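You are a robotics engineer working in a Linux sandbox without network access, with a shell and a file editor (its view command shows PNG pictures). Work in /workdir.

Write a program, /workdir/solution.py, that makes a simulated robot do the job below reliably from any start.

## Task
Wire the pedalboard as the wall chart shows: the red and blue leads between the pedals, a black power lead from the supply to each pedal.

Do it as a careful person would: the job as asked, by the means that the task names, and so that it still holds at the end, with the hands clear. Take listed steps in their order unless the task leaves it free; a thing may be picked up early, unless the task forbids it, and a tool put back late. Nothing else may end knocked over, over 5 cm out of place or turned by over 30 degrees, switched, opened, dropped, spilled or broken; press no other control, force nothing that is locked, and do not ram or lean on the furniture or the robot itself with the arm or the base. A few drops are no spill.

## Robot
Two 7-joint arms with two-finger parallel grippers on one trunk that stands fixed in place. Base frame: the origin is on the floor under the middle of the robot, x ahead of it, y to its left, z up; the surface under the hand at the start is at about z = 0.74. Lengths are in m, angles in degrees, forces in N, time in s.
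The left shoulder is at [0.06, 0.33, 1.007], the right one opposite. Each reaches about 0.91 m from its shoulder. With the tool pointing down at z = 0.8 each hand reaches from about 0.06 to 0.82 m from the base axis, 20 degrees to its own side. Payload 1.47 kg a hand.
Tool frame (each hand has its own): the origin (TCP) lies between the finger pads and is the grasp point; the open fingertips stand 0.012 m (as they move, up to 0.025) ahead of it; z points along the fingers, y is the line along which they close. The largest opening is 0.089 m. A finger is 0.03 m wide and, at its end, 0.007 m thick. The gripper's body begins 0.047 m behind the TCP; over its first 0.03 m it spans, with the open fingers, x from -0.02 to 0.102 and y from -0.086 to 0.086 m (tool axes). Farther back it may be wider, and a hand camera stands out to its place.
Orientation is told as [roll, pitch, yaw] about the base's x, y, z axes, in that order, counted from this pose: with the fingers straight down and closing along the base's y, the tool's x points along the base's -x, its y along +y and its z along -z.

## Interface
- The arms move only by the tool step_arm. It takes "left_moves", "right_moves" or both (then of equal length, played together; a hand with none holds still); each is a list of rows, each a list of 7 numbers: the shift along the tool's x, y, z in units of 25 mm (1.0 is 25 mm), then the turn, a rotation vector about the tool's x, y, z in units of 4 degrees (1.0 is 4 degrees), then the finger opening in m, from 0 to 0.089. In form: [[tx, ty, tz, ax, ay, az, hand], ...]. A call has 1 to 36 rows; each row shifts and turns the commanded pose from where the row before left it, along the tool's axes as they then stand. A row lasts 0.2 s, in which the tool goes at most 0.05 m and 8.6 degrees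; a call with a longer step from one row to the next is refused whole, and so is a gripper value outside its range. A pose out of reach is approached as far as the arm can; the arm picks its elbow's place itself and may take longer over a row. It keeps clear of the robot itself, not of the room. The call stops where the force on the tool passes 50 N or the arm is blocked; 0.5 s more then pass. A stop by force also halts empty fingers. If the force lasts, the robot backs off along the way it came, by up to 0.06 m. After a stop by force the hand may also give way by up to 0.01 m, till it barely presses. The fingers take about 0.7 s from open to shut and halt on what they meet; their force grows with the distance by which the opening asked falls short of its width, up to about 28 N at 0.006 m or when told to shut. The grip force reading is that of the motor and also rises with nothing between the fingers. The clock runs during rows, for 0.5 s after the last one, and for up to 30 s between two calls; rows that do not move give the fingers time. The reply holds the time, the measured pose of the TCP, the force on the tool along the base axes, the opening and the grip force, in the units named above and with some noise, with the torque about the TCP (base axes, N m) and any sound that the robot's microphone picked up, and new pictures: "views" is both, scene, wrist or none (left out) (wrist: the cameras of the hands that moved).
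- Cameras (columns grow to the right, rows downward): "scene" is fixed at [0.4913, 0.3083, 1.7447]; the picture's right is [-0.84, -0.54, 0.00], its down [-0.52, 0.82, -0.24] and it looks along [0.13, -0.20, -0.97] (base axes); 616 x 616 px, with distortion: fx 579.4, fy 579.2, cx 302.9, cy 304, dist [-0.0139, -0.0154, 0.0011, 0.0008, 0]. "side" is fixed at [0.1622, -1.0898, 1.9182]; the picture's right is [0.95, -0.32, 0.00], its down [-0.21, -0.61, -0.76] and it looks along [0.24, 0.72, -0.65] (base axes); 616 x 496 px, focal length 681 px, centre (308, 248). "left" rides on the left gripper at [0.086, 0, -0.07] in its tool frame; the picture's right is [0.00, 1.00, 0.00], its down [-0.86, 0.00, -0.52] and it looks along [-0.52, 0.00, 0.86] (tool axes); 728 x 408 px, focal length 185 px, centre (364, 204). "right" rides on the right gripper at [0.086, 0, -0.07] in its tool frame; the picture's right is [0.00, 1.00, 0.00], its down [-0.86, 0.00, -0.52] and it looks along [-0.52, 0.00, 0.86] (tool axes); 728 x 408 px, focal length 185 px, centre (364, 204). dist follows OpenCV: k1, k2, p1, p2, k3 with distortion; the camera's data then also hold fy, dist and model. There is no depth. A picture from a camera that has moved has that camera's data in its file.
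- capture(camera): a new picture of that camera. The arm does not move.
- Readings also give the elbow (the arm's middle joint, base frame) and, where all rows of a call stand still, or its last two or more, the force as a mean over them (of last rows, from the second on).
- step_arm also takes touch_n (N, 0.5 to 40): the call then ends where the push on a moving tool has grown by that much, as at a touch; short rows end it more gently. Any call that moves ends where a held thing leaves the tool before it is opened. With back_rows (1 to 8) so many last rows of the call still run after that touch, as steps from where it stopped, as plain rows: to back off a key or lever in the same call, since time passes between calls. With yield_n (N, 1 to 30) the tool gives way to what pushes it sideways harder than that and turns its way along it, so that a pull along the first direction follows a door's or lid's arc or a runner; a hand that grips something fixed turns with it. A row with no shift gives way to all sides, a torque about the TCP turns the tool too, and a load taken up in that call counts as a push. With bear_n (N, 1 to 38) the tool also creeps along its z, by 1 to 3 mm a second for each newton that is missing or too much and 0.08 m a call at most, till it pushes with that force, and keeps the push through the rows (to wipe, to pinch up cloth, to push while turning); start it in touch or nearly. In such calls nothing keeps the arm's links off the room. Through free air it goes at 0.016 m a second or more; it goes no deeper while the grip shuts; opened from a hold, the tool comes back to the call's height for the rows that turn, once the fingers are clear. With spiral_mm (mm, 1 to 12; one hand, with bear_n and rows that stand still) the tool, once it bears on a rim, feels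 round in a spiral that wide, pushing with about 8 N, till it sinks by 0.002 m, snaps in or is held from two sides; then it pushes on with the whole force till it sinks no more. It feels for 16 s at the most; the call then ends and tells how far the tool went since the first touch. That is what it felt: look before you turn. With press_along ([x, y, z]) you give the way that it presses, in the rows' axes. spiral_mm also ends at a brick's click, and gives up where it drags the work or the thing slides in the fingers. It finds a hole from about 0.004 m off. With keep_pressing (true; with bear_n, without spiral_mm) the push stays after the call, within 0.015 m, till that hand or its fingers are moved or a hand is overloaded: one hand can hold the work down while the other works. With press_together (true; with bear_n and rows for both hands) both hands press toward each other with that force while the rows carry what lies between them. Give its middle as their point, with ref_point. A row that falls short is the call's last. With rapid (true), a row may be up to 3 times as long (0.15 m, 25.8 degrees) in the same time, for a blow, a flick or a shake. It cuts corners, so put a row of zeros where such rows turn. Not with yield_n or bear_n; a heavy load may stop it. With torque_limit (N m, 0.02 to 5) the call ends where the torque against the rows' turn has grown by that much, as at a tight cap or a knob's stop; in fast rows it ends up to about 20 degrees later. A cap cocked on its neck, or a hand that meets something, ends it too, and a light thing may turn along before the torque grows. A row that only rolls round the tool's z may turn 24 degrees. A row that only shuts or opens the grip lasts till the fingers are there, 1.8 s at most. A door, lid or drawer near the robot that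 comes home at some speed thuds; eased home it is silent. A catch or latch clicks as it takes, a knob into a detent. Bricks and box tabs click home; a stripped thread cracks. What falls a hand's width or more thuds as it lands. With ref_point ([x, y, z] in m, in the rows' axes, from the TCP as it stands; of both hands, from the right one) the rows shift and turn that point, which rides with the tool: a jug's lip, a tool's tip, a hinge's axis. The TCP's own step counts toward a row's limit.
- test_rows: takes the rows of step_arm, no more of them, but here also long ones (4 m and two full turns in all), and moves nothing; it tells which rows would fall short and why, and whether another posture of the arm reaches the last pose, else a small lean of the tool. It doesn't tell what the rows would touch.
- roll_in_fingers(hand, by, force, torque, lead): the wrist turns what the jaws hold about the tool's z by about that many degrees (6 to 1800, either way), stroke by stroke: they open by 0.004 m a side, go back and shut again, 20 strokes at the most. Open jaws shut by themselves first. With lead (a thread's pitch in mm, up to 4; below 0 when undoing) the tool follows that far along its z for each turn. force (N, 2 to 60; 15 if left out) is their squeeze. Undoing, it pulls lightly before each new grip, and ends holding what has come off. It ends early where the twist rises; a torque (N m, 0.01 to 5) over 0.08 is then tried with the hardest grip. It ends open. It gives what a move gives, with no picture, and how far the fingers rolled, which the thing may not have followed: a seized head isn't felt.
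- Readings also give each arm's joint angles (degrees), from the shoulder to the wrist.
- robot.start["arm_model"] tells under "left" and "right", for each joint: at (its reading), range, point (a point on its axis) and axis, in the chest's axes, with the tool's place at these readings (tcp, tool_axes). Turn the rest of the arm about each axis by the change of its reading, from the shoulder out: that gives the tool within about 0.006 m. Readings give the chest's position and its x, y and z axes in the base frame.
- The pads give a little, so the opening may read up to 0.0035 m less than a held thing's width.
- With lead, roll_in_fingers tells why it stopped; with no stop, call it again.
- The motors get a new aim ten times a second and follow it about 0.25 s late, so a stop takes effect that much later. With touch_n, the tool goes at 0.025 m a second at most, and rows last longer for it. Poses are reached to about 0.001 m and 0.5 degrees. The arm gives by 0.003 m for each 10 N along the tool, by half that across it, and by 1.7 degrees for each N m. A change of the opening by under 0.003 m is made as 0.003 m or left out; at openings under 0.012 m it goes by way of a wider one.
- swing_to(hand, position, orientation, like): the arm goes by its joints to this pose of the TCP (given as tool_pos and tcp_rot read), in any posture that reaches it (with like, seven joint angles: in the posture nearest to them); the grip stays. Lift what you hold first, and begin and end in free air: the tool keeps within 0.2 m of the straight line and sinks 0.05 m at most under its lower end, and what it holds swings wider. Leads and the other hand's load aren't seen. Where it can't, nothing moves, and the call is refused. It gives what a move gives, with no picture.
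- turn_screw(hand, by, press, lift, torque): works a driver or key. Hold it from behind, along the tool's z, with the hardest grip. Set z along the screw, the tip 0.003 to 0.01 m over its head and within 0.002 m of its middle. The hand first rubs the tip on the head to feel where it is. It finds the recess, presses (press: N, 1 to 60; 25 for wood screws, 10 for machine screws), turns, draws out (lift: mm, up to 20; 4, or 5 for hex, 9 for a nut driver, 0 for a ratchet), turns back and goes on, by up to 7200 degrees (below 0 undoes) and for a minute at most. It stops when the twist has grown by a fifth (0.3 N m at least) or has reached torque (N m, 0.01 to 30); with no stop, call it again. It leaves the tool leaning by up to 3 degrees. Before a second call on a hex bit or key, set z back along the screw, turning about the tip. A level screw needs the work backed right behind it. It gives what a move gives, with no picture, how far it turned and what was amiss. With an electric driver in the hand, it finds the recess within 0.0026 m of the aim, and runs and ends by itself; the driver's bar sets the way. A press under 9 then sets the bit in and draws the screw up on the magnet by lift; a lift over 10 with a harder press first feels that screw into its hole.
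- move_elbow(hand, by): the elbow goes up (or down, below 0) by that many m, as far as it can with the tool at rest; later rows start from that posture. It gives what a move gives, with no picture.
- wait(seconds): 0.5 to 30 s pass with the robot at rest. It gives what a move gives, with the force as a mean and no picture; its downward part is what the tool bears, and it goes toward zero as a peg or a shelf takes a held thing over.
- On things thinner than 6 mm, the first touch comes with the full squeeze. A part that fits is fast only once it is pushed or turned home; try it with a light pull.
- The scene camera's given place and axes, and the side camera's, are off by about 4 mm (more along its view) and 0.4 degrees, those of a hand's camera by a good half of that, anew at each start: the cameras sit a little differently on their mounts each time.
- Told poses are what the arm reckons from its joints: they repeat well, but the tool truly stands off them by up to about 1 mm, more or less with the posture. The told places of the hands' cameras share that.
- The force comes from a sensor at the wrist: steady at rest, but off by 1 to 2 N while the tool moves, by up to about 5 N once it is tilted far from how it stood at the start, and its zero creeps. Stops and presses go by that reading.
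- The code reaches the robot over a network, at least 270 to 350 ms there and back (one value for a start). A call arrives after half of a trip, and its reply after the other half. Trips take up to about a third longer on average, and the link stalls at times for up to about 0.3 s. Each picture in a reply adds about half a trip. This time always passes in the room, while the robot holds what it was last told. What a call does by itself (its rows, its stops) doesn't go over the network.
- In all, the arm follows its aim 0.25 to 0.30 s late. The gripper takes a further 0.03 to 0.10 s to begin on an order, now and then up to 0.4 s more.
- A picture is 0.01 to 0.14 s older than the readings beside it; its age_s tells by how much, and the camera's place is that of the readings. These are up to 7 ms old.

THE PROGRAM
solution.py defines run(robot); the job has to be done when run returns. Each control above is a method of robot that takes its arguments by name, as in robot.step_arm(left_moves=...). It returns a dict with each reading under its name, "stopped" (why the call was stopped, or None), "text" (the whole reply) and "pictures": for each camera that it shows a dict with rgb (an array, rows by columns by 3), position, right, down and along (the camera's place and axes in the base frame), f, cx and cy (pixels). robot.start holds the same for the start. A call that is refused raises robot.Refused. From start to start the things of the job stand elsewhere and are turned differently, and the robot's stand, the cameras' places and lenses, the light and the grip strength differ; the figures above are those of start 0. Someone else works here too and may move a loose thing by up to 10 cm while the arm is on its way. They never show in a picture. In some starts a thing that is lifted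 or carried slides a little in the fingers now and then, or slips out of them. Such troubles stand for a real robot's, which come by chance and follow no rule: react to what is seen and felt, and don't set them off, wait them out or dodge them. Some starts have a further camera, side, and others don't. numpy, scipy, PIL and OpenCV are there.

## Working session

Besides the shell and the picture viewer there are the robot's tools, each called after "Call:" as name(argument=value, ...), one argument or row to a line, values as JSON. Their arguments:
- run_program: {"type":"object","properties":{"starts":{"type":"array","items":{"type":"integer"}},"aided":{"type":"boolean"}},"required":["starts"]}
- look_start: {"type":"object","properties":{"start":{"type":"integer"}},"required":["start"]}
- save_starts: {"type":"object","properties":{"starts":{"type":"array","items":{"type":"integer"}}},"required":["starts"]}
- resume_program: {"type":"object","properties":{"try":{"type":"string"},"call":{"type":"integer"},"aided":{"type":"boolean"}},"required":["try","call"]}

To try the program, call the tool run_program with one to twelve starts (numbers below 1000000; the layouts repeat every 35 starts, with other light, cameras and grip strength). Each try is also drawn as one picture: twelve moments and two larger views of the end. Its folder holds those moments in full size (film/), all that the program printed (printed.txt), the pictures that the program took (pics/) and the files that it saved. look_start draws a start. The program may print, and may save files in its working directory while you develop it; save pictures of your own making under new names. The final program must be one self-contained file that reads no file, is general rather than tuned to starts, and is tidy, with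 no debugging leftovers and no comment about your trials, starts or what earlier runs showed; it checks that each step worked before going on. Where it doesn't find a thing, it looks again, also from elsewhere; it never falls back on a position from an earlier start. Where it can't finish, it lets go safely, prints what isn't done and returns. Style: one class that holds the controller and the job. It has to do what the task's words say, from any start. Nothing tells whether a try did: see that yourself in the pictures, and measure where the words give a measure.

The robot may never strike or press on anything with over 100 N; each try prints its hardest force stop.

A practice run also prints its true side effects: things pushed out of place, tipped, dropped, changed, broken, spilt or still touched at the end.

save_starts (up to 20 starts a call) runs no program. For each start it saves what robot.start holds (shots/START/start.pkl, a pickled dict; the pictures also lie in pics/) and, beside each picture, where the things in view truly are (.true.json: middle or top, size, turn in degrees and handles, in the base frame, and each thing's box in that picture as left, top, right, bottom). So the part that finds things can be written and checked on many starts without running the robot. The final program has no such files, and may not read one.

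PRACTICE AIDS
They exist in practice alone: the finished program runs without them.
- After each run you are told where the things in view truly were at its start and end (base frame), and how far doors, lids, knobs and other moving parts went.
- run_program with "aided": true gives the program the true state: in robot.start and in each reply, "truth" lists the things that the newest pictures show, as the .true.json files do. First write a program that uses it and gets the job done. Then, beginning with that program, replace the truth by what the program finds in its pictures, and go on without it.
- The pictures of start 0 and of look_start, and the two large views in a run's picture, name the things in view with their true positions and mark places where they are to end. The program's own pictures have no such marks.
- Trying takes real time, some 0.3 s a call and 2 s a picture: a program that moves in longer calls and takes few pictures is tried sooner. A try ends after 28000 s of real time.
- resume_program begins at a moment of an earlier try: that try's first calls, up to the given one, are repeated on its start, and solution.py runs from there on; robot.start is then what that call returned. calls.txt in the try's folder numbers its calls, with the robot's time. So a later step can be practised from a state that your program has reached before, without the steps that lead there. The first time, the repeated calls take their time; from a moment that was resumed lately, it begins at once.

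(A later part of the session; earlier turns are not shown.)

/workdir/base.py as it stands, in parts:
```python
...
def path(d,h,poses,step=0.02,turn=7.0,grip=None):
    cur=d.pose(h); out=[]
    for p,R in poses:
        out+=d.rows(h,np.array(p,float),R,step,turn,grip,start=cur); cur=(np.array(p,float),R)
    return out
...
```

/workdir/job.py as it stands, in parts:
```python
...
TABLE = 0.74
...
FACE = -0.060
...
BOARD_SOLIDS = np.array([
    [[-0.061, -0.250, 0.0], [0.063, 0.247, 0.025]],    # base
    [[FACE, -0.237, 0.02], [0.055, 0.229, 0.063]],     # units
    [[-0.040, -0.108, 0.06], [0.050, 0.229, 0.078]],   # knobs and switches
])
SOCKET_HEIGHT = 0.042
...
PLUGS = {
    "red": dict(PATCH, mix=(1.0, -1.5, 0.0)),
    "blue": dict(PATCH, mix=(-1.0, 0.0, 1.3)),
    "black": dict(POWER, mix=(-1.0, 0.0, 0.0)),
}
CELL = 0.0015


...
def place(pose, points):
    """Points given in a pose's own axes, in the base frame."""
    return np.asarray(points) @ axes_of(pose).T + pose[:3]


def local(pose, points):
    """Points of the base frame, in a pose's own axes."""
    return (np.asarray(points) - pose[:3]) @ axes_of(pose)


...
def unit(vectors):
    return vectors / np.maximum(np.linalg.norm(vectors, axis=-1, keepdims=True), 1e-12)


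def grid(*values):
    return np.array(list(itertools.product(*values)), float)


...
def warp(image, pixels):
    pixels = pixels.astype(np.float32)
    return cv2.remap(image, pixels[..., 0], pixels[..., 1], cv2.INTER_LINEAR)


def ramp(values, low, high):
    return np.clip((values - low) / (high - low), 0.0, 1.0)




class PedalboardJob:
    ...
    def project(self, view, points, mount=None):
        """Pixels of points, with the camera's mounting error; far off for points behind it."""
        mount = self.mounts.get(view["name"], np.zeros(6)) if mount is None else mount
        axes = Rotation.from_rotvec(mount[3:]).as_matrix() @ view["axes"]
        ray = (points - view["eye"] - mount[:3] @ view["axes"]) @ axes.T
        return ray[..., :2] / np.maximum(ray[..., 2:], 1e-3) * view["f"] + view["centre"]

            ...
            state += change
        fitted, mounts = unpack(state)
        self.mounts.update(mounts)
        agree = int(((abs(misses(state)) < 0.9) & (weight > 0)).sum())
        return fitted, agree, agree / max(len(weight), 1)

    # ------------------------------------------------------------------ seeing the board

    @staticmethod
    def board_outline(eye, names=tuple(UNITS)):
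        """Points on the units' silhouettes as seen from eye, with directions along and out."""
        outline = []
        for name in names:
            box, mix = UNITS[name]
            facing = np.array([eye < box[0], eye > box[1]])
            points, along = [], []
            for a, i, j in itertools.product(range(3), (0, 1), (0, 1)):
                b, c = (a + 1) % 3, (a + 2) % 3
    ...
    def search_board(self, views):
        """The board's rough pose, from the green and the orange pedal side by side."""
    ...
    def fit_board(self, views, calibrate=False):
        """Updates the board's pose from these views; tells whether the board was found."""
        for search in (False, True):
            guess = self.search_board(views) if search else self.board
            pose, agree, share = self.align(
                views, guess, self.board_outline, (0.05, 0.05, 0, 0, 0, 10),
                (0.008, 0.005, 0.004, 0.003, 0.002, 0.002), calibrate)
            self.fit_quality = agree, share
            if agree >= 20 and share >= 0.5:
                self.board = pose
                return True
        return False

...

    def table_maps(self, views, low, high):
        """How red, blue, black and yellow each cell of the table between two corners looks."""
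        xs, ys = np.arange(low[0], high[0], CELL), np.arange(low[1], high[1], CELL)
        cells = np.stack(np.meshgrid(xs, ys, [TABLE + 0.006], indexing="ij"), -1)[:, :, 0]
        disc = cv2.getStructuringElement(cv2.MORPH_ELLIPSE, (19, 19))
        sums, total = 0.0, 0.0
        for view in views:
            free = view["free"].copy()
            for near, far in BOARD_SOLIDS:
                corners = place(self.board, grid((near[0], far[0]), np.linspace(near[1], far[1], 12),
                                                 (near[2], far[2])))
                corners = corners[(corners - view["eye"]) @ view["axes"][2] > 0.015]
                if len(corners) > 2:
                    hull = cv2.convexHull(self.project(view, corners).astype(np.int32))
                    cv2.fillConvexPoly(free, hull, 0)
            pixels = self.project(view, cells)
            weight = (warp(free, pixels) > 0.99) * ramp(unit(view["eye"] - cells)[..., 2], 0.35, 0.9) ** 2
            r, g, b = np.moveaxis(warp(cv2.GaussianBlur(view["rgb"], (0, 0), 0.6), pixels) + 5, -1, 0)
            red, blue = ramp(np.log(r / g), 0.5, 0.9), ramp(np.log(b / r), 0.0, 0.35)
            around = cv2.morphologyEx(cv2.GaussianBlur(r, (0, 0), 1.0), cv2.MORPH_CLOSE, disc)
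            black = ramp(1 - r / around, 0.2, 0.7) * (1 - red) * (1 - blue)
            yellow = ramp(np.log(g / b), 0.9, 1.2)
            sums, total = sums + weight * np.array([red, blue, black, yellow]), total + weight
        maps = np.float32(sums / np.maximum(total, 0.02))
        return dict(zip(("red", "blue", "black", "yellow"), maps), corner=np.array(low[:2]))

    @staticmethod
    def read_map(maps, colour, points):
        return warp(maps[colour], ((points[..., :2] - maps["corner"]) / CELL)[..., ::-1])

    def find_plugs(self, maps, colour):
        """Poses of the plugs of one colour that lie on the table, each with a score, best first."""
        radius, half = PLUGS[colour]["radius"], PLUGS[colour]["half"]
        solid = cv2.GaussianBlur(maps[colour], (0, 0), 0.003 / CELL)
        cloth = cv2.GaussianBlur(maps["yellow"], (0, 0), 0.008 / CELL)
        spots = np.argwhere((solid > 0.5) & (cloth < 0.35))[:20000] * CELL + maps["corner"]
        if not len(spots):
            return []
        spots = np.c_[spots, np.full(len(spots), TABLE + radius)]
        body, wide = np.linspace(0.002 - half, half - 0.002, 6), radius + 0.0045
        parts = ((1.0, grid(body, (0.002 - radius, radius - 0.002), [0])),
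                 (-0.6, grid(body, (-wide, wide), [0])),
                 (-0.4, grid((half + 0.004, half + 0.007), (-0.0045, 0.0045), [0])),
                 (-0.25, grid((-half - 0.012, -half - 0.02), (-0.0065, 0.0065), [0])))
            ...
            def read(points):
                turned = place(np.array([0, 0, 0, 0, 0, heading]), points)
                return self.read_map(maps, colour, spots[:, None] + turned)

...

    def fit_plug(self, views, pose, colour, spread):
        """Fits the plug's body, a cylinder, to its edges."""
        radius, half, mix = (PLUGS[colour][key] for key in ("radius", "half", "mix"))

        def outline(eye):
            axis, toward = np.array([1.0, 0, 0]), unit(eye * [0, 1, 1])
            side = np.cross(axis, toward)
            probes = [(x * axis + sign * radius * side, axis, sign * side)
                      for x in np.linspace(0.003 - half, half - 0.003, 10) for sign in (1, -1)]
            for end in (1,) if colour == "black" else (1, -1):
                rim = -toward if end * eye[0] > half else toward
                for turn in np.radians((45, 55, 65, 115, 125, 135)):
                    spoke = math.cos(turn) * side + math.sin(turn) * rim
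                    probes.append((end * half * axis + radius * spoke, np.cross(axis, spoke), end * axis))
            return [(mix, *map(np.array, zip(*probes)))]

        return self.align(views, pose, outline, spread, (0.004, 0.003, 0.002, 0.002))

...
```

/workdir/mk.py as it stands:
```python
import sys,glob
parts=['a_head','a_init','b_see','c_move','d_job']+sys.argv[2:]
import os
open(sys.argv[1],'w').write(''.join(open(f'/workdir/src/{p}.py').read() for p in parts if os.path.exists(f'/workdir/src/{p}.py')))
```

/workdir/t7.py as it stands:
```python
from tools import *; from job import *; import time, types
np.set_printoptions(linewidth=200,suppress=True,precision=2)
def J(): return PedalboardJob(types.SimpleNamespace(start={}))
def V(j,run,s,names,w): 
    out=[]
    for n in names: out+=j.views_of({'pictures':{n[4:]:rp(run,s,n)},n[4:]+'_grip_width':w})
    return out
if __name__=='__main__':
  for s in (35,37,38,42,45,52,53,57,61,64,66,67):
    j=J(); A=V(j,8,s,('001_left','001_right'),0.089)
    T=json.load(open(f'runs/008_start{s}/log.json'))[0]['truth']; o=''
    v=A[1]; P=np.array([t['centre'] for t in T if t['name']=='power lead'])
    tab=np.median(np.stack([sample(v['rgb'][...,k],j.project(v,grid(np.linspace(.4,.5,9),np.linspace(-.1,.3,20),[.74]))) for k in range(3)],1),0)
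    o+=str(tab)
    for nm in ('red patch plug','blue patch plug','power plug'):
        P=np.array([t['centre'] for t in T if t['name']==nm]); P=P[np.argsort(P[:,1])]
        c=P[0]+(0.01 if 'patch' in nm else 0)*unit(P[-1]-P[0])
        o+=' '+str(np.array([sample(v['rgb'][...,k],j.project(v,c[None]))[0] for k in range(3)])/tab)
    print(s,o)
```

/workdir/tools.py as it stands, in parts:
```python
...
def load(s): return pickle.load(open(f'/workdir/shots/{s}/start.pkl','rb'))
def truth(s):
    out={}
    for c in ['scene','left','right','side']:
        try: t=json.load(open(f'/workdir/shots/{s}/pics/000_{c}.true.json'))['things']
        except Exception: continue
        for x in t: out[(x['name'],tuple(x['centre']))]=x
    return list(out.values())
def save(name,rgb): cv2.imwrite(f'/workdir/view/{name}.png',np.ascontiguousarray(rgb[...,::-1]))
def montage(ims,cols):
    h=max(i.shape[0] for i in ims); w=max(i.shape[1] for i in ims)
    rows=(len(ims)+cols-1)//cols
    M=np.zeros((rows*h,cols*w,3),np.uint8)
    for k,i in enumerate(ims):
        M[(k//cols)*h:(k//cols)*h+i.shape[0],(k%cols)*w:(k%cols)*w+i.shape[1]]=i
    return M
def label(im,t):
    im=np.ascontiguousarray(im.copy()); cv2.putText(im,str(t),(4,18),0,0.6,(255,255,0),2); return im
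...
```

```bash
cd /workdir && python - <<'E'
s=open('src/b_see.py').read()
a=s.index("    def table_maps"); b=s.index("    @staticmethod\n    def read_map")
s=s[:a]+'''    def table_maps(self, views, low, high):
        """How red, blue and black each cell of the table between two corners looks."""
        xs, ys = np.arange(low[0], high[0], CELL), np.arange(low[1], high[1], CELL)
        cells = np.stack(np.meshgrid(xs, ys, [TABLE + 0.006], indexing="ij"), -1)[:, :, 0]
        disc = cv2.getStructuringElement(cv2.MORPH_ELLIPSE, (19, 19))
        sums, total = np.zeros((3, len(xs), len(ys))), 0.0
        for view in views:
            free = view["free"].copy()
            for near, far in self.solids():
                corners = place(self.board, grid((near[0], far[0]), np.linspace(near[1], far[1], 12),
                                                 (near[2], far[2])))
                corners = corners[(corners - view["eye"]) @ view["axes"][2] > 0.015]
                if len(corners) > 2:
                    hull = cv2.convexHull(self.project(view, corners).astype(np.int32))
                    cv2.fillConvexPoly(free, hull, 0)
            pixels = self.project(view, cells)
            weight = (warp(free, pixels) > 0.99) * ramp(unit(view["eye"] - cells)[..., 2], 0.35, 0.9) ** 2
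            if weight.max() < 0.1:
                continue
            top = warp(cv2.GaussianBlur(view["rgb"], (0, 0), 0.5), pixels) + 2
            tints = top[weight > 0.5 * weight.max()]
            r, g, b = np.moveaxis(top / np.median(tints / tints[:, 1:2], 0), -1, 0)
            light = cv2.morphologyEx(cv2.GaussianBlur(g, (0, 0), 1.0), cv2.MORPH_CLOSE, disc)
            cloth = cv2.GaussianBlur(ramp((g - b) / light, 0.3, 0.5), (0, 0), 0.004 / CELL)
            red, blue = ramp((r - g) / light, 0.15, 0.7), ramp((b - r) / light, 0.3, 0.8)
            black = ramp(1 - r / light, 0.2, 0.75) * (1 - blue)
            sums += weight * np.array([red, blue, black]) * ramp(cloth, 0.25, 0.1)
            total += weight
        maps = np.float32(sums / np.maximum(total, 0.02))
        return dict(zip(PLUGS, maps), corner=np.array(low[:2]))

    def solids(self):
        """Boxes, in the board's axes, round the board and the plugs that sit in it."""
        boxes = list(BOARD_SOLIDS)
        for socket in self.seated:
            plug = PLUGS[socket.colour]
            size = np.array([plug["half"] + 0.005, plug["radius"], plug["radius"]])
            middle = np.array([FACE - size[0], socket.y, SOCKET_HEIGHT])
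            boxes.append([middle - size, middle + size])
        return np.array(boxes)

'''+s[b:]
s=s.replace('''        cloth = cv2.GaussianBlur(maps["yellow"], (0, 0), 0.008 / CELL)
        spots = np.argwhere((solid > 0.5) & (cloth < 0.35))[:20000] * CELL + maps["corner"]''','''        spots = np.argwhere(solid > 0.5)[:20000] * CELL + maps["corner"]''')
s=s.replace("share >= 0.5","share >= 0.3")
open('src/b_see.py','w').write(s)
E
cat > t5.py <<'E'
from t7 import *
np.set_printoptions(linewidth=200,suppress=True,precision=1)
import glob,os
def cases():
    for s in (35,37,38,42,45,52,53,57,61,64,66,67): yield 8,s,('001_left','001_right'),('002_left','002_right','003_left','003_right')
    for s in (32,6,17,13,24,29,20):
        N=sorted(os.path.basename(f)[:-4] for f in glob.glob(f'runs/011_start{s}/pics/*.png') if '/000' not in f)
        yield 11,s,N[2:4],N[:2]
if __name__=='__main__':
  M=[]
  for run,s,sv,cal in cases():
    j=J(); t=time.time()
    A=V(j,run,s,sv,0.089); j.board=j.search_board(A)
    ok=j.fit_board(A+V(j,run,s,cal,0.089),True); q=j.fit_quality; t1=time.time()
    m=j.table_maps(A,(j.board[0]-0.45,-0.4),(j.board[0],0.55))
    M.append(label((255*np.stack([m['red'],m['black'],m['blue']],-1)[::-1,::-1]).astype('u1'),s))
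    T=truth(s%35); o=''
    for c,nm in (('red','red patch plug'),('blue','blue patch plug'),('black','power plug')):
        P=np.array([t['centre'] for t in T if t['name']==nm]); o+=' | '; F=''
        for p,sc in j.find_plugs(m,c):
            e=local(p,P); e=e[np.linalg.norm(e,axis=1).argmin()]
            if np.linalg.norm(e)>0.02: F+=' [F %.2f %.2f,%.2f]'%(sc,p[0],p[1]); continue
            o+=' %.2f(%d)'%(sc,np.round(e[0]*1e3))
        o+=F
    print(s,ok,'%.1f'%(time.time()-t1),o)
  save('a',montage(M[:12],3))
E
python mk.py job.py; python t5.py
```

```text
35 True 0.4  |  0.95(7) 0.73(11) [F 0.38 0.58,0.33] [F 0.38 0.57,0.27] [F 0.25 0.57,0.25] [F 0.23 0.59,0.31] |  0.90(9) 0.78(6) [F 0.45 0.63,-0.10] [F 0.34 0.62,-0.06] [F 0.33 0.63,-0.01] |  0.96(-2) 0.89(-5) 0.87(-1) 0.84(-4) 0.84(-1) 0.83(0) [F 0.72 0.60,-0.24] [F 0.35 0.40,0.36] [F 0.27 0.40,-0.10] [F 0.25 0.60,-0.27]
37 True 0.4  |  0.85(10) 0.73(4) [F 0.24 0.50,0.39] |  0.94(6) 0.81(8) [F 0.35 0.49,-0.03] [F 0.29 0.48,0.04] [F 0.27 0.47,0.07] [F 0.23 0.47,0.00] |  0.96(-2) 0.95(-5) 0.92(-2) 0.90(-1) 0.79(-6) 0.76(-3) [F 0.64 0.49,-0.21] [F 0.51 0.50,-0.19] [F 0.43 0.50,-0.24] [F 0.42 0.38,0.54]
38 True 0.3  |  0.90(7) 0.56(9) |  0.76(-14) 0.68(6) |  0.93(-1) 0.83(-3) 0.78(0) 0.72(-2) 0.69(-1) 0.62(-4) [F 0.45 0.65,-0.25] [F 0.45 0.50,0.48] [F 0.39 0.55,0.48] [F 0.34 0.58,0.48]
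42 True 0.3  |  0.89(9) 0.84(8) [F 0.35 0.61,0.37] [F 0.22 0.63,0.32] |  0.87(6) 0.83(8) [F 0.29 0.62,-0.02] [F 0.26 0.63,-0.04] [F 0.21 0.63,-0.06] |  0.90(-3) 0.89(-1) 0.84(-3) 0.73(-4) 0.72(-2) 0.49(-6) [F 0.50 0.51,0.18] [F 0.44 0.41,0.20] [F 0.41 0.51,0.22] [F 0.33 0.52,0.28]
45 True 0.3  |  0.89(6) 0.87(12) [F 0.38 0.60,0.42] [F 0.35 0.57,0.35] [F 0.33 0.59,0.40] [F 0.32 0.58,0.37] |  0.90(9) 0.79(6) [F 0.32 0.59,0.03] [F 0.30 0.58,0.06] [F 0.27 0.58,0.13] [F 0.26 0.59,0.10] |  0.93(-2) 0.91(-2) 0.86(-2) 0.83(-2) 0.82(0) 0.55(1) [F 0.31 0.36,-0.39]
52 True 0.4  |  0.95(5) 0.68(12) [F 0.36 0.67,0.18] |  0.87(7) 0.80(6) [F 0.33 0.59,0.04] [F 0.31 0.57,-0.05] [F 0.28 0.57,-0.03] [F 0.25 0.58,0.02] |  0.94(0) 0.91(-6) 0.87(-2) 0.83(-2) 0.76(-5) 0.70(-4) [F 0.53 0.45,0.11] [F 0.46 0.45,0.13] [F 0.39 0.59,0.38] [F 0.38 0.60,0.27]
53 True 0.4  |  0.94(8) 0.90(15) |  0.93(7) 0.75(6) [F 0.28 0.63,0.02] [F 0.25 0.62,0.04] |  0.96(0) 0.88(0) 0.88(-3) 0.81(-2) 0.78(-6) 0.73(-2) [F 0.59 0.45,0.05] [F 0.50 0.45,0.10] [F 0.49 0.45,0.53] [F 0.46 0.60,-0.24]
57 True 0.3  |  0.91(10) 0.88(0) [F 0.40 0.60,0.38] [F 0.37 0.59,0.31] [F 0.35 0.60,0.27] [F 0.33 0.60,0.34] |  0.88(7) 0.86(10) [F 0.28 0.58,0.02] [F 0.24 0.59,-0.02] [F 0.24 0.59,-0.07] |  0.94(-2) 0.90(-2) 0.89(-1) 0.86(0) 0.82(-3) 0.74(-4) [F 0.50 0.46,0.10] [F 0.44 0.46,0.05] [F 0.37 0.60,-0.19] [F 0.25 0.46,0.31]
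61 True 0.4  |  0.87(10) 0.72(-3) [F 0.27 0.62,0.36] |  0.90(7) 0.85(8) [F 0.32 0.64,-0.12] [F 0.27 0.63,-0.01] [F 0.25 0.63,-0.05] [F 0.25 0.63,-0.08] |  0.95(-1) 0.94(-4) 0.94(-2) 0.94(-2) 0.92(-2) 0.81(-3) [F 0.37 0.48,-0.18] [F 0.37 0.40,0.24] [F 0.36 0.65,-0.25] [F 0.35 0.60,-0.25]
64 True 0.4  |  0.82(8) 0.80(10) |  0.92(-2) 0.85(11) [F 0.30 0.60,-0.05] [F 0.29 0.63,-0.13] [F 0.26 0.59,-0.03] |  0.96(0) 0.96(0) 0.91(0) 0.76(-3) 0.70(-4) 0.46(-3) [F 0.33 0.45,0.48] [F 0.30 0.45,0.31] [F 0.27 0.48,0.48] [F 0.27 0.57,0.48]
66 True 0.4  |  0.91(10) 0.87(5) [F 0.42 0.53,0.27] [F 0.37 0.55,0.33] [F 0.34 0.54,0.30] [F 0.34 0.54,0.36] |  0.88(9) 0.84(6) [F 0.33 0.55,-0.09] [F 0.32 0.56,-0.01] [F 0.27 0.54,-0.06] [F 0.27 0.54,0.02] [F 0.24 0.55,-0.03] |  0.92(0) 0.89(-3) 0.86(0) 0.85(-8) 0.82(-2) 0.65(-2) [F 0.56 0.53,-0.26] [F 0.46 0.55,-0.29] [F 0.41 0.44,-0.03] [F 0.41 0.55,-0.24]
67 True 0.3  |  0.78(7) 0.68(9) [F 0.37 0.63,0.33] |  0.93(-4) 0.85(7) [F 0.35 0.65,-0.03] [F 0.30 0.65,-0.10] [F 0.24 0.65,-0.05] |  0.86(-1) 0.85(-2) 0.83(-1) 0.76(-1) 0.73(-2) 0.60(-2) [F 0.53 0.52,0.18] [F 0.48 0.52,0.15] [F 0.25 0.56,0.39] [F 0.21 0.49,0.48]
32 True 0.3  |  0.84(9) 0.67(9) |  0.69(10) 0.53(10) [F 0.31 0.65,-0.04] [F 0.22 0.63,-0.01] |  0.89(-4) 0.84(-4) 0.82(0) 0.80(-2) 0.71(-3) 0.65(-1) [F 0.50 0.61,0.49] [F 0.44 0.52,0.16] [F 0.41 0.52,0.18] [F 0.37 0.48,0.48]
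6 True 0.3  |  0.70(9) 0.69(9) |  0.91(8) 0.85(9) [F 0.43 0.63,-0.11] [F 0.31 0.63,-0.04] [F 0.27 0.62,-0.00] |  0.92(-2) 0.86(-1) 0.86(-2) 0.84(-1) 0.82(0) 0.58(-1) [F 0.52 0.58,0.48] [F 0.38 0.49,0.48] [F 0.26 0.54,0.48]
17 True 0.4  |  0.81(10) 0.80(10) [F 0.25 0.67,0.18] |  0.84(7) 0.83(9) [F 0.28 0.58,0.05] [F 0.27 0.58,0.02] [F 0.26 0.57,-0.01] [F 0.25 0.57,-0.05] |  0.94(-5) 0.89(-4) 0.88(-2) 0.87(-1) 0.81(-5) 0.71(-2) [F 0.55 0.45,0.10] [F 0.44 0.41,-0.12] [F 0.44 0.45,0.13] [F 0.44 0.57,0.48]
13 True 0.3  |  0.53(12) 0.48(10) |  0.82(5) 0.68(10) [F 0.32 0.56,0.02] [F 0.29 0.54,-0.08] [F 0.29 0.54,-0.04] [F 0.28 0.55,-0.01] |  0.95(1) 0.93(-3) 0.93(-1) 0.92(0) 0.62(-2) 0.60(-4) [F 0.64 0.21,0.42] [F 0.33 0.49,0.19] [F 0.25 0.37,0.53] [F 0.24 0.44,0.53]
24 True 0.3  |  0.87(2) 0.82(7) |  0.82(8) 0.80(9) [F 0.28 0.63,0.03] [F 0.27 0.63,-0.03] [F 0.24 0.64,0.00] |  0.99(-5) 0.98(-3) 0.98(1) 0.96(-2) 0.95(2) 0.91(1) [F 0.42 0.46,-0.19] [F 0.39 0.61,-0.23] [F 0.39 0.65,-0.24] [F 0.37 0.60,-0.26]
29 True 0.4  |  0.81(8) 0.60(8) |  0.95(6) 0.82(8) [F 0.30 0.64,-0.13] [F 0.28 0.61,-0.06] [F 0.27 0.59,-0.03] |  0.96(0) 0.92(-2) 0.92(0) 0.82(0) 0.64(0) 0.59(1) [F 0.45 0.55,0.48] [F 0.41 0.44,0.48] [F 0.39 0.55,-0.25] [F 0.34 0.59,-0.27]
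20 True 0.3  |  0.91(10) 0.90(5) [F 0.22 0.56,0.22] [F 0.22 0.56,0.32] [F 0.20 0.56,0.30] |  0.91(10) 0.79(6) [F 0.24 0.53,-0.05] [F 0.22 0.53,-0.13] [F 0.21 0.52,-0.02] |  0.98(-2) 0.94(1) 0.93(-5) 0.80(2) 0.79(1) 0.44(18) [F 0.39 0.36,0.29] [F 0.38 0.38,0.48] [F 0.34 0.43,0.48] [F 0.32 0.34,0.48]
```

View /workdir/view/a.png

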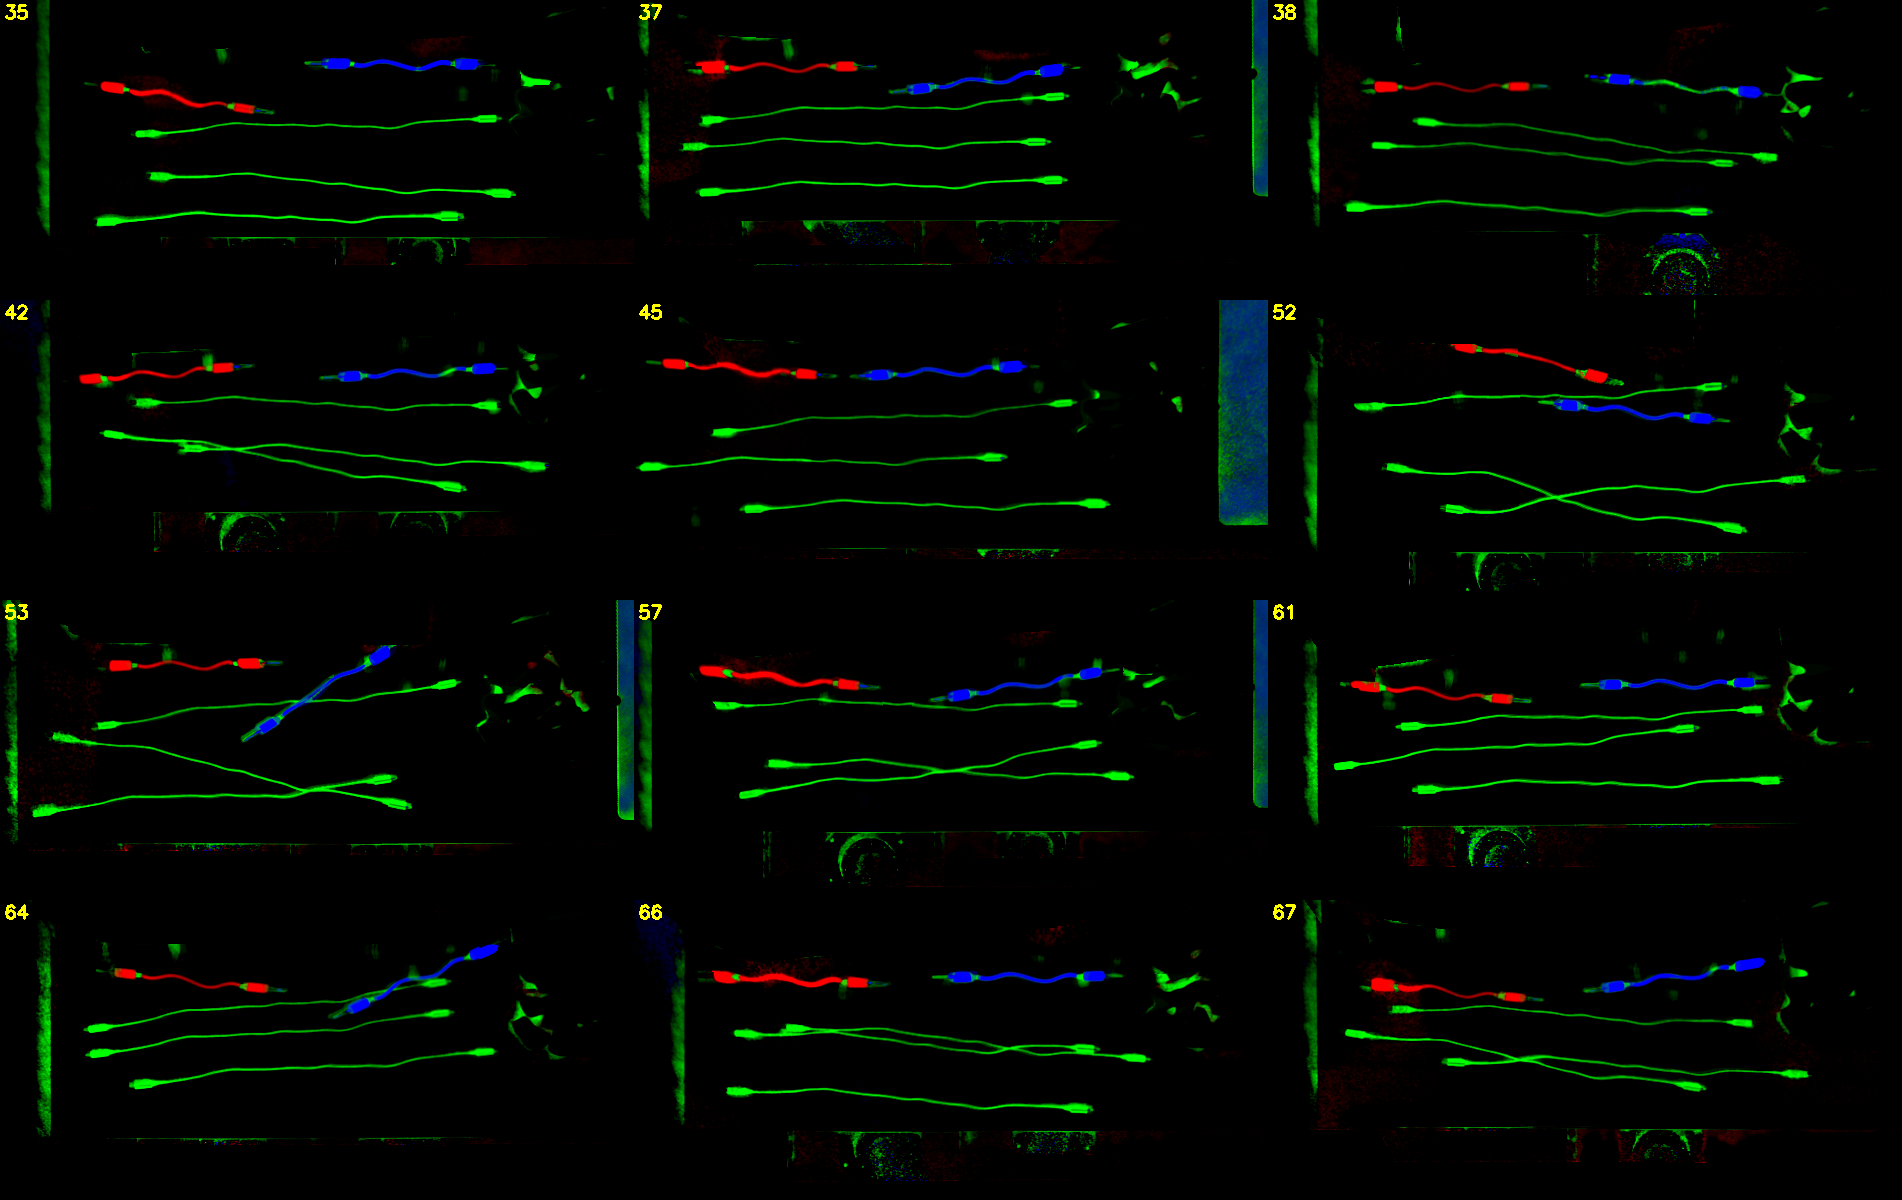

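```bash
cd /workdir && python - <<'E'
s=open('src/b_see.py').read()
s=s.replace('''            cloth = cv2.GaussianBlur(ramp((g - b) / light, 0.3, 0.5), (0, 0), 0.004 / CELL)
''','''            yellow = cv2.GaussianBlur(ramp((g - b) / (g + 0.1 * light), 0.3, 0.45), (0, 0), 2.0)
            cloth = cv2.morphologyEx(np.float32(yellow > 0.6), cv2.MORPH_CLOSE, disc)
''').replace("* ramp(cloth, 0.25, 0.1)","* (1 - cv2.dilate(cloth, np.ones((7, 7))))")
s=s.replace('''    def fit_plug(''','''    def trace(self, maps, plug):
        """Follows a black cable from its plug for one lead's length, straight on at crossings.

        Gives the point reached and the share of the way along which a cable was seen."""
        stride, bends = 0.005, grid(np.arange(-24, 25, 3), np.arange(-15, 16, 1.5))
        angles = np.radians(bends[:, :1] + bends[:, 1:] * np.arange(7))
        arcs = stride * np.cumsum(np.exp(1j * angles), 1)
        effort = 0.0004 * bends[:, 0] ** 2 + 0.003 * bends[:, 1] ** 2
        heading = -np.exp(1j * np.radians(plug[5]))
        here, seen = complex(*plug[:2]) + 0.02 * heading, []
        for _ in range(round((CABLE + 0.01) / stride)):
            ahead = here + heading * arcs
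            dark = ramp(self.read_map(maps, "black", np.stack([ahead.real, ahead.imag], -1)), 0.1, 0.6)
            best = np.argmax(dark.mean(1) - effort)
            here, heading = ahead[best, 0], heading * arcs[best, 0] / stride
            seen.append(dark[best, 0] > 0.4)
        return np.array([here.real, here.imag]), np.mean(seen)

    def fit_plug(''')
open('src/b_see.py','w').write(s)
s=open('src/a_head.py').read()
s=s.replace("CELL = 0.0015\n","CABLE = 0.48\nCELL = 0.0015\n")
open('src/a_head.py','w').write(s)
E
cat > t8.py <<'E'
from t5 import *
import os
if os.path.exists('maps.pkl') and 0: pass
for run,s,sv,cal in cases():
    j=J(); t=time.time()
    A=V(j,run,s,sv,0.089); j.board=j.search_board(A)
    ok=j.fit_board(A+V(j,run,s,cal,0.089),True); t1=time.time()
    m=j.table_maps(A,(j.board[0]-0.45,-0.4),(j.board[0],0.55))
    T=truth(s%35); o=''; F=''
    P=np.array([t['centre'] for t in T if t['name']=='power plug'])
    Ld=np.array([t['centre'] for t in T if t['name']=='power lead'])
    for p,sc in j.find_plugs(m,'black'):
        e=local(p,P); k=np.linalg.norm(e,axis=1).argmin(); end,sup=j.trace(m,p)
        if np.linalg.norm(e[k])>0.02: F+=' [F %.2f %.2f]'%(sc,sup); continue
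        c=abs(np.linalg.norm(P-P[k],axis=1)-0.5115)*3+np.min(np.linalg.norm(((P+P[k])/2)[:,None]-Ld,axis=2),1); c[k]=9
        o+=' %.2f/%.2f/%d'%(sc,sup,np.linalg.norm(P[c.argmin(),:2]-end)*1e3)
    print(s,'%.1f'%(time.time()-t1),o,F)
E
python mk.py job.py; python t8.py
```

```text
35 0.4  0.96/1.00/5 0.90/1.00/5 0.89/1.00/7 0.84/1.00/6 0.84/1.00/4 0.83/1.00/3  [F 0.37 0.02] [F 0.35 0.06] [F 0.27 0.06] [F 0.24 0.10]
37 0.4  0.96/1.00/5 0.95/1.00/7 0.92/1.00/6 0.90/1.00/5 0.79/1.00/10 0.76/1.00/6  [F 0.42 0.15] [F 0.39 0.32] [F 0.32 0.27] [F 0.28 0.13]
38 0.3  0.93/1.00/5 0.83/1.00/6 0.78/1.00/4 0.72/1.00/6 0.69/1.00/4 0.62/1.00/7  [F 0.45 0.35] [F 0.39 0.12] [F 0.34 0.20] [F 0.31 0.07]
42 0.4  0.90/1.00/5 0.89/1.00/4 0.84/1.00/7 0.76/1.00/6 0.72/1.00/4 0.49/1.00/10  [F 0.50 0.89] [F 0.44 0.06] [F 0.41 0.36] [F 0.33 1.00]
45 0.3  0.93/1.00/4 0.91/1.00/7 0.86/0.98/4 0.83/1.00/5 0.82/1.00/4 0.55/0.99/5  [F 0.31 0.64]
52 0.4  0.94/1.00/3 0.91/1.00/9 0.87/1.00/6 0.83/1.00/4 0.78/1.00/8 0.70/1.00/7  [F 0.53 0.37] [F 0.46 0.76] [F 0.39 0.05] [F 0.38 0.80]
53 0.4  0.96/1.00/4 0.88/1.00/3 0.88/1.00/6 0.81/1.00/5 0.78/1.00/10 0.73/1.00/5  [F 0.59 0.93] [F 0.50 0.76] [F 0.49 0.35] [F 0.39 0.41]
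57 0.4  0.94/1.00/6 0.90/1.00/6 0.89/1.00/4 0.86/0.96/51 0.82/1.00/6 0.74/1.00/6  [F 0.50 0.58] [F 0.44 0.39] [F 0.25 0.06] [F 0.25 0.09]
61 0.4  0.95/1.00/3 0.94/1.00/6 0.94/1.00/5 0.94/1.00/4 0.92/1.00/4 0.84/1.00/6  [F 0.37 0.05] [F 0.37 0.05] [F 0.34 0.41] [F 0.33 0.21]
64 0.4  0.96/1.00/3 0.96/0.96/5 0.91/1.00/5 0.76/1.00/6 0.70/1.00/7 0.46/0.94/7  [F 0.33 0.36] [F 0.30 0.10] [F 0.27 0.32] [F 0.27 0.34]
66 0.4  0.92/1.00/4 0.89/1.00/7 0.86/1.00/2 0.85/1.00/11 0.82/1.00/7 0.65/1.00/7 0.35/1.00/22  [F 0.41 0.35] [F 0.33 0.27] [F 0.32 0.05]
67 0.3  0.86/1.00/5 0.85/1.00/5 0.83/1.00/4 0.76/1.00/5 0.73/1.00/5 0.60/1.00/6  [F 0.53 0.51] [F 0.48 0.48] [F 0.25 0.08] [F 0.21 0.40]
32 0.4  0.89/1.00/6 0.84/1.00/8 0.82/1.00/3 0.80/1.00/5 0.71/1.00/6 0.65/1.00/4  [F 0.50 0.29] [F 0.44 0.49] [F 0.41 0.53] [F 0.37 0.27]
6 0.4  0.92/1.00/5 0.86/1.00/4 0.86/1.00/4 0.84/1.00/4 0.82/1.00/3 0.58/1.00/4  [F 0.52 0.22] [F 0.38 0.18] [F 0.26 0.15]
17 0.5  0.94/1.00/8 0.89/1.00/5 0.88/1.00/6 0.87/1.00/5 0.81/1.00/6 0.71/1.00/6  [F 0.55 0.58] [F 0.44 0.05] [F 0.44 0.77] [F 0.44 0.35]
13 0.4  0.95/1.00/2 0.93/1.00/6 0.93/1.00/4 0.92/1.00/4 0.62/1.00/5 0.60/1.00/8  [F 0.64 0.02] [F 0.33 0.54] [F 0.25 0.19] [F 0.24 0.15]
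24 0.4  0.99/1.00/8 0.98/1.00/6 0.98/1.00/2 0.96/1.00/5 0.95/1.00/3 0.91/1.00/2  [F 0.42 0.06] [F 0.32 0.16] [F 0.31 0.22] [F 0.31 0.04]
29 0.4  0.96/1.00/3 0.92/0.97/5 0.92/1.00/4 0.82/1.00/3 0.64/1.00/4 0.59/0.99/2  [F 0.45 0.29] [F 0.41 0.21] [F 0.29 0.38] [F 0.26 0.12]
20 0.4  0.98/1.00/4 0.94/1.00/2 0.93/1.00/7 0.80/1.00/1 0.79/0.99/2 0.44/0.99/14  [F 0.39 0.09] [F 0.38 0.23] [F 0.34 0.18] [F 0.32 0.34]
```

```bash
cd /workdir && cat > t9.py <<'E'
from tools import *; from kin import *; from base import rot
np.set_printoptions(linewidth=200,suppress=True,precision=0)
K=Kin(load(0),'left')
for x,y in ((0.455,0.24),(0.455,0.31),(0.625,0.24),(0.625,0.31)):
  for yaw,e in ((25,0.28),(25,0.25),(35,0.25)):
    q,err,pts=K.ik(np.array([x,y,0.925]),rot(0,15,yaw),np.array([20,0,-20,110,0,60,-150.]),lambda q,p:[(p[3,1]-e)*1000])
    print(x,y,yaw,e,q,round(err,2),'c=%.3f'%(0.83*pts[3,1]+0.17*pts[5,1]),np.round(pts[3]*1000))
E
python t9.py; python - <<'E'
import json
L=json.load(open('/workdir/runs/011_start17/log.json'))
for r in L: print(r['left_joint angles'],r['left_elbow'],r['right_joint angles'],r['right_elbow'])
E
grep -rh -i "snap" runs/00[3-6]*/printed.txt | head -3 | cut -c1-600
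```

```text
0.455 0.24 25 0.28 [  96.    9.  -90.  122.   17.   72. -158.] 0.0 c=0.277 [ 108.  280. 1296.]
0.455 0.24 25 0.25 [  95.   15.  -91.  122.   23.   74. -162.] 0.0 c=0.251 [ 106.  250. 1290.]
0.455 0.24 35 0.25 [  98.   15.  -96.  123.   25.   73. -155.] 0.0 c=0.253 [ 101.  250. 1291.]
0.455 0.31 25 0.28 [  91.   10.  -95.  123.   16.   73. -167.] 0.0 c=0.287 [ 111.  280. 1296.]
0.455 0.31 25 0.25 [  89.   17.  -94.  122.   22.   75. -172.] 0.0 c=0.261 [ 114.  250. 1289.]
0.455 0.31 35 0.25 [  91.   17.  -97.  124.   24.   75. -164.] 0.0 c=0.262 [ 111.  250. 1289.]
0.625 0.24 25 0.28 [  18.   34.  -18.   77.   17.   85. -156.] 0.0 c=0.278 [ 260.  280. 1221.]
0.625 0.24 25 0.25 [  30.   38.  -36.   76.   27.   87. -162.] 0.0 c=0.251 [ 260.  250. 1212.]
0.625 0.24 35 0.25 [  31.   37.  -37.   78.   29.   86. -154.] 0.0 c=0.253 [ 255.  250. 1217.]
0.625 0.31 25 0.28 [  21.   36.  -31.   77.   22.   87. -167.] 0.0 c=0.287 [ 264.  280. 1218.]
0.625 0.31 25 0.25 [  31.   41.  -48.   76.   32.   90. -172.] 0.0 c=0.261 [ 268.  250. 1204.]
0.625 0.31 35 0.25 [  32.   40.  -49.   78.   35.   89. -164.] 0.0 c=0.262 [ 265.  250. 1207.]
[10.8, -10.9, 6.7, 119.7, 1.4, 71.3, -117.8] [0.055, 0.3251, 1.3051] [4.5, -11.3, 12.4, 120.0, 2.6, 71.2, -119.2] [0.0519, -0.3189, 1.3039]
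[38.5, 13.8, -32.6, 119.5, 9.7, 29.3, 0.3] [0.1659, 0.282, 1.2809] [4.5, -11.3, 12.4, 119.9, 2.6, 71.2, -119.2] [0.0519, -0.3189, 1.3039]
[38.4, 13.8, -32.5, 119.4, 9.7, 29.3, 0.2] [0.1659, 0.282, 1.2809] [58.2, 30.0, -31.4, 97.0, 6.8, 39.8, 27.8] [0.1811, -0.187, 1.238]
[38.4, 13.8, -32.5, 119.4, 9.7, 29.3, 0.2] [0.1659, 0.282, 1.2809] [58.1, 30.1, -31.3, 97.0, 6.8, 39.8, 27.7] [0.1811, -0.187, 1.238]
[6.9, 26.4, -9.6, 87.4, 10.3, 80.7, -159.9] [0.236, 0.3181, 1.2469] [17.4, 38.1, 8.5, 69.1, 2.6, 85.8, -150.4] [0.2691, -0.256, 1.2061]
[13.7, 21.2, -4.3, 108.6, 1.6, 50.3, -172.0] [0.211, 0.2969, 1.261] [28.5, 39.0, 6.2, 80.4, -4.5, 60.9, -144.4] [0.2551, -0.2178, 1.202]
heard: snap
left_mean force: [-0.07, -0.12, -0.18]   |right_mean force: [-10.65, -2.03, 1.41]   |the right tool went since the first touch: [0.0656, -0.0067, 0.0009]   |heard: snap
left_mean force: [-9.31, -0.23, 0.79]   |right_mean force: [-0.12, -0.21, -0.22]   |the left tool went since the first touch: [0.0575, 0.0021, 0.0028]   |heard: snap
```

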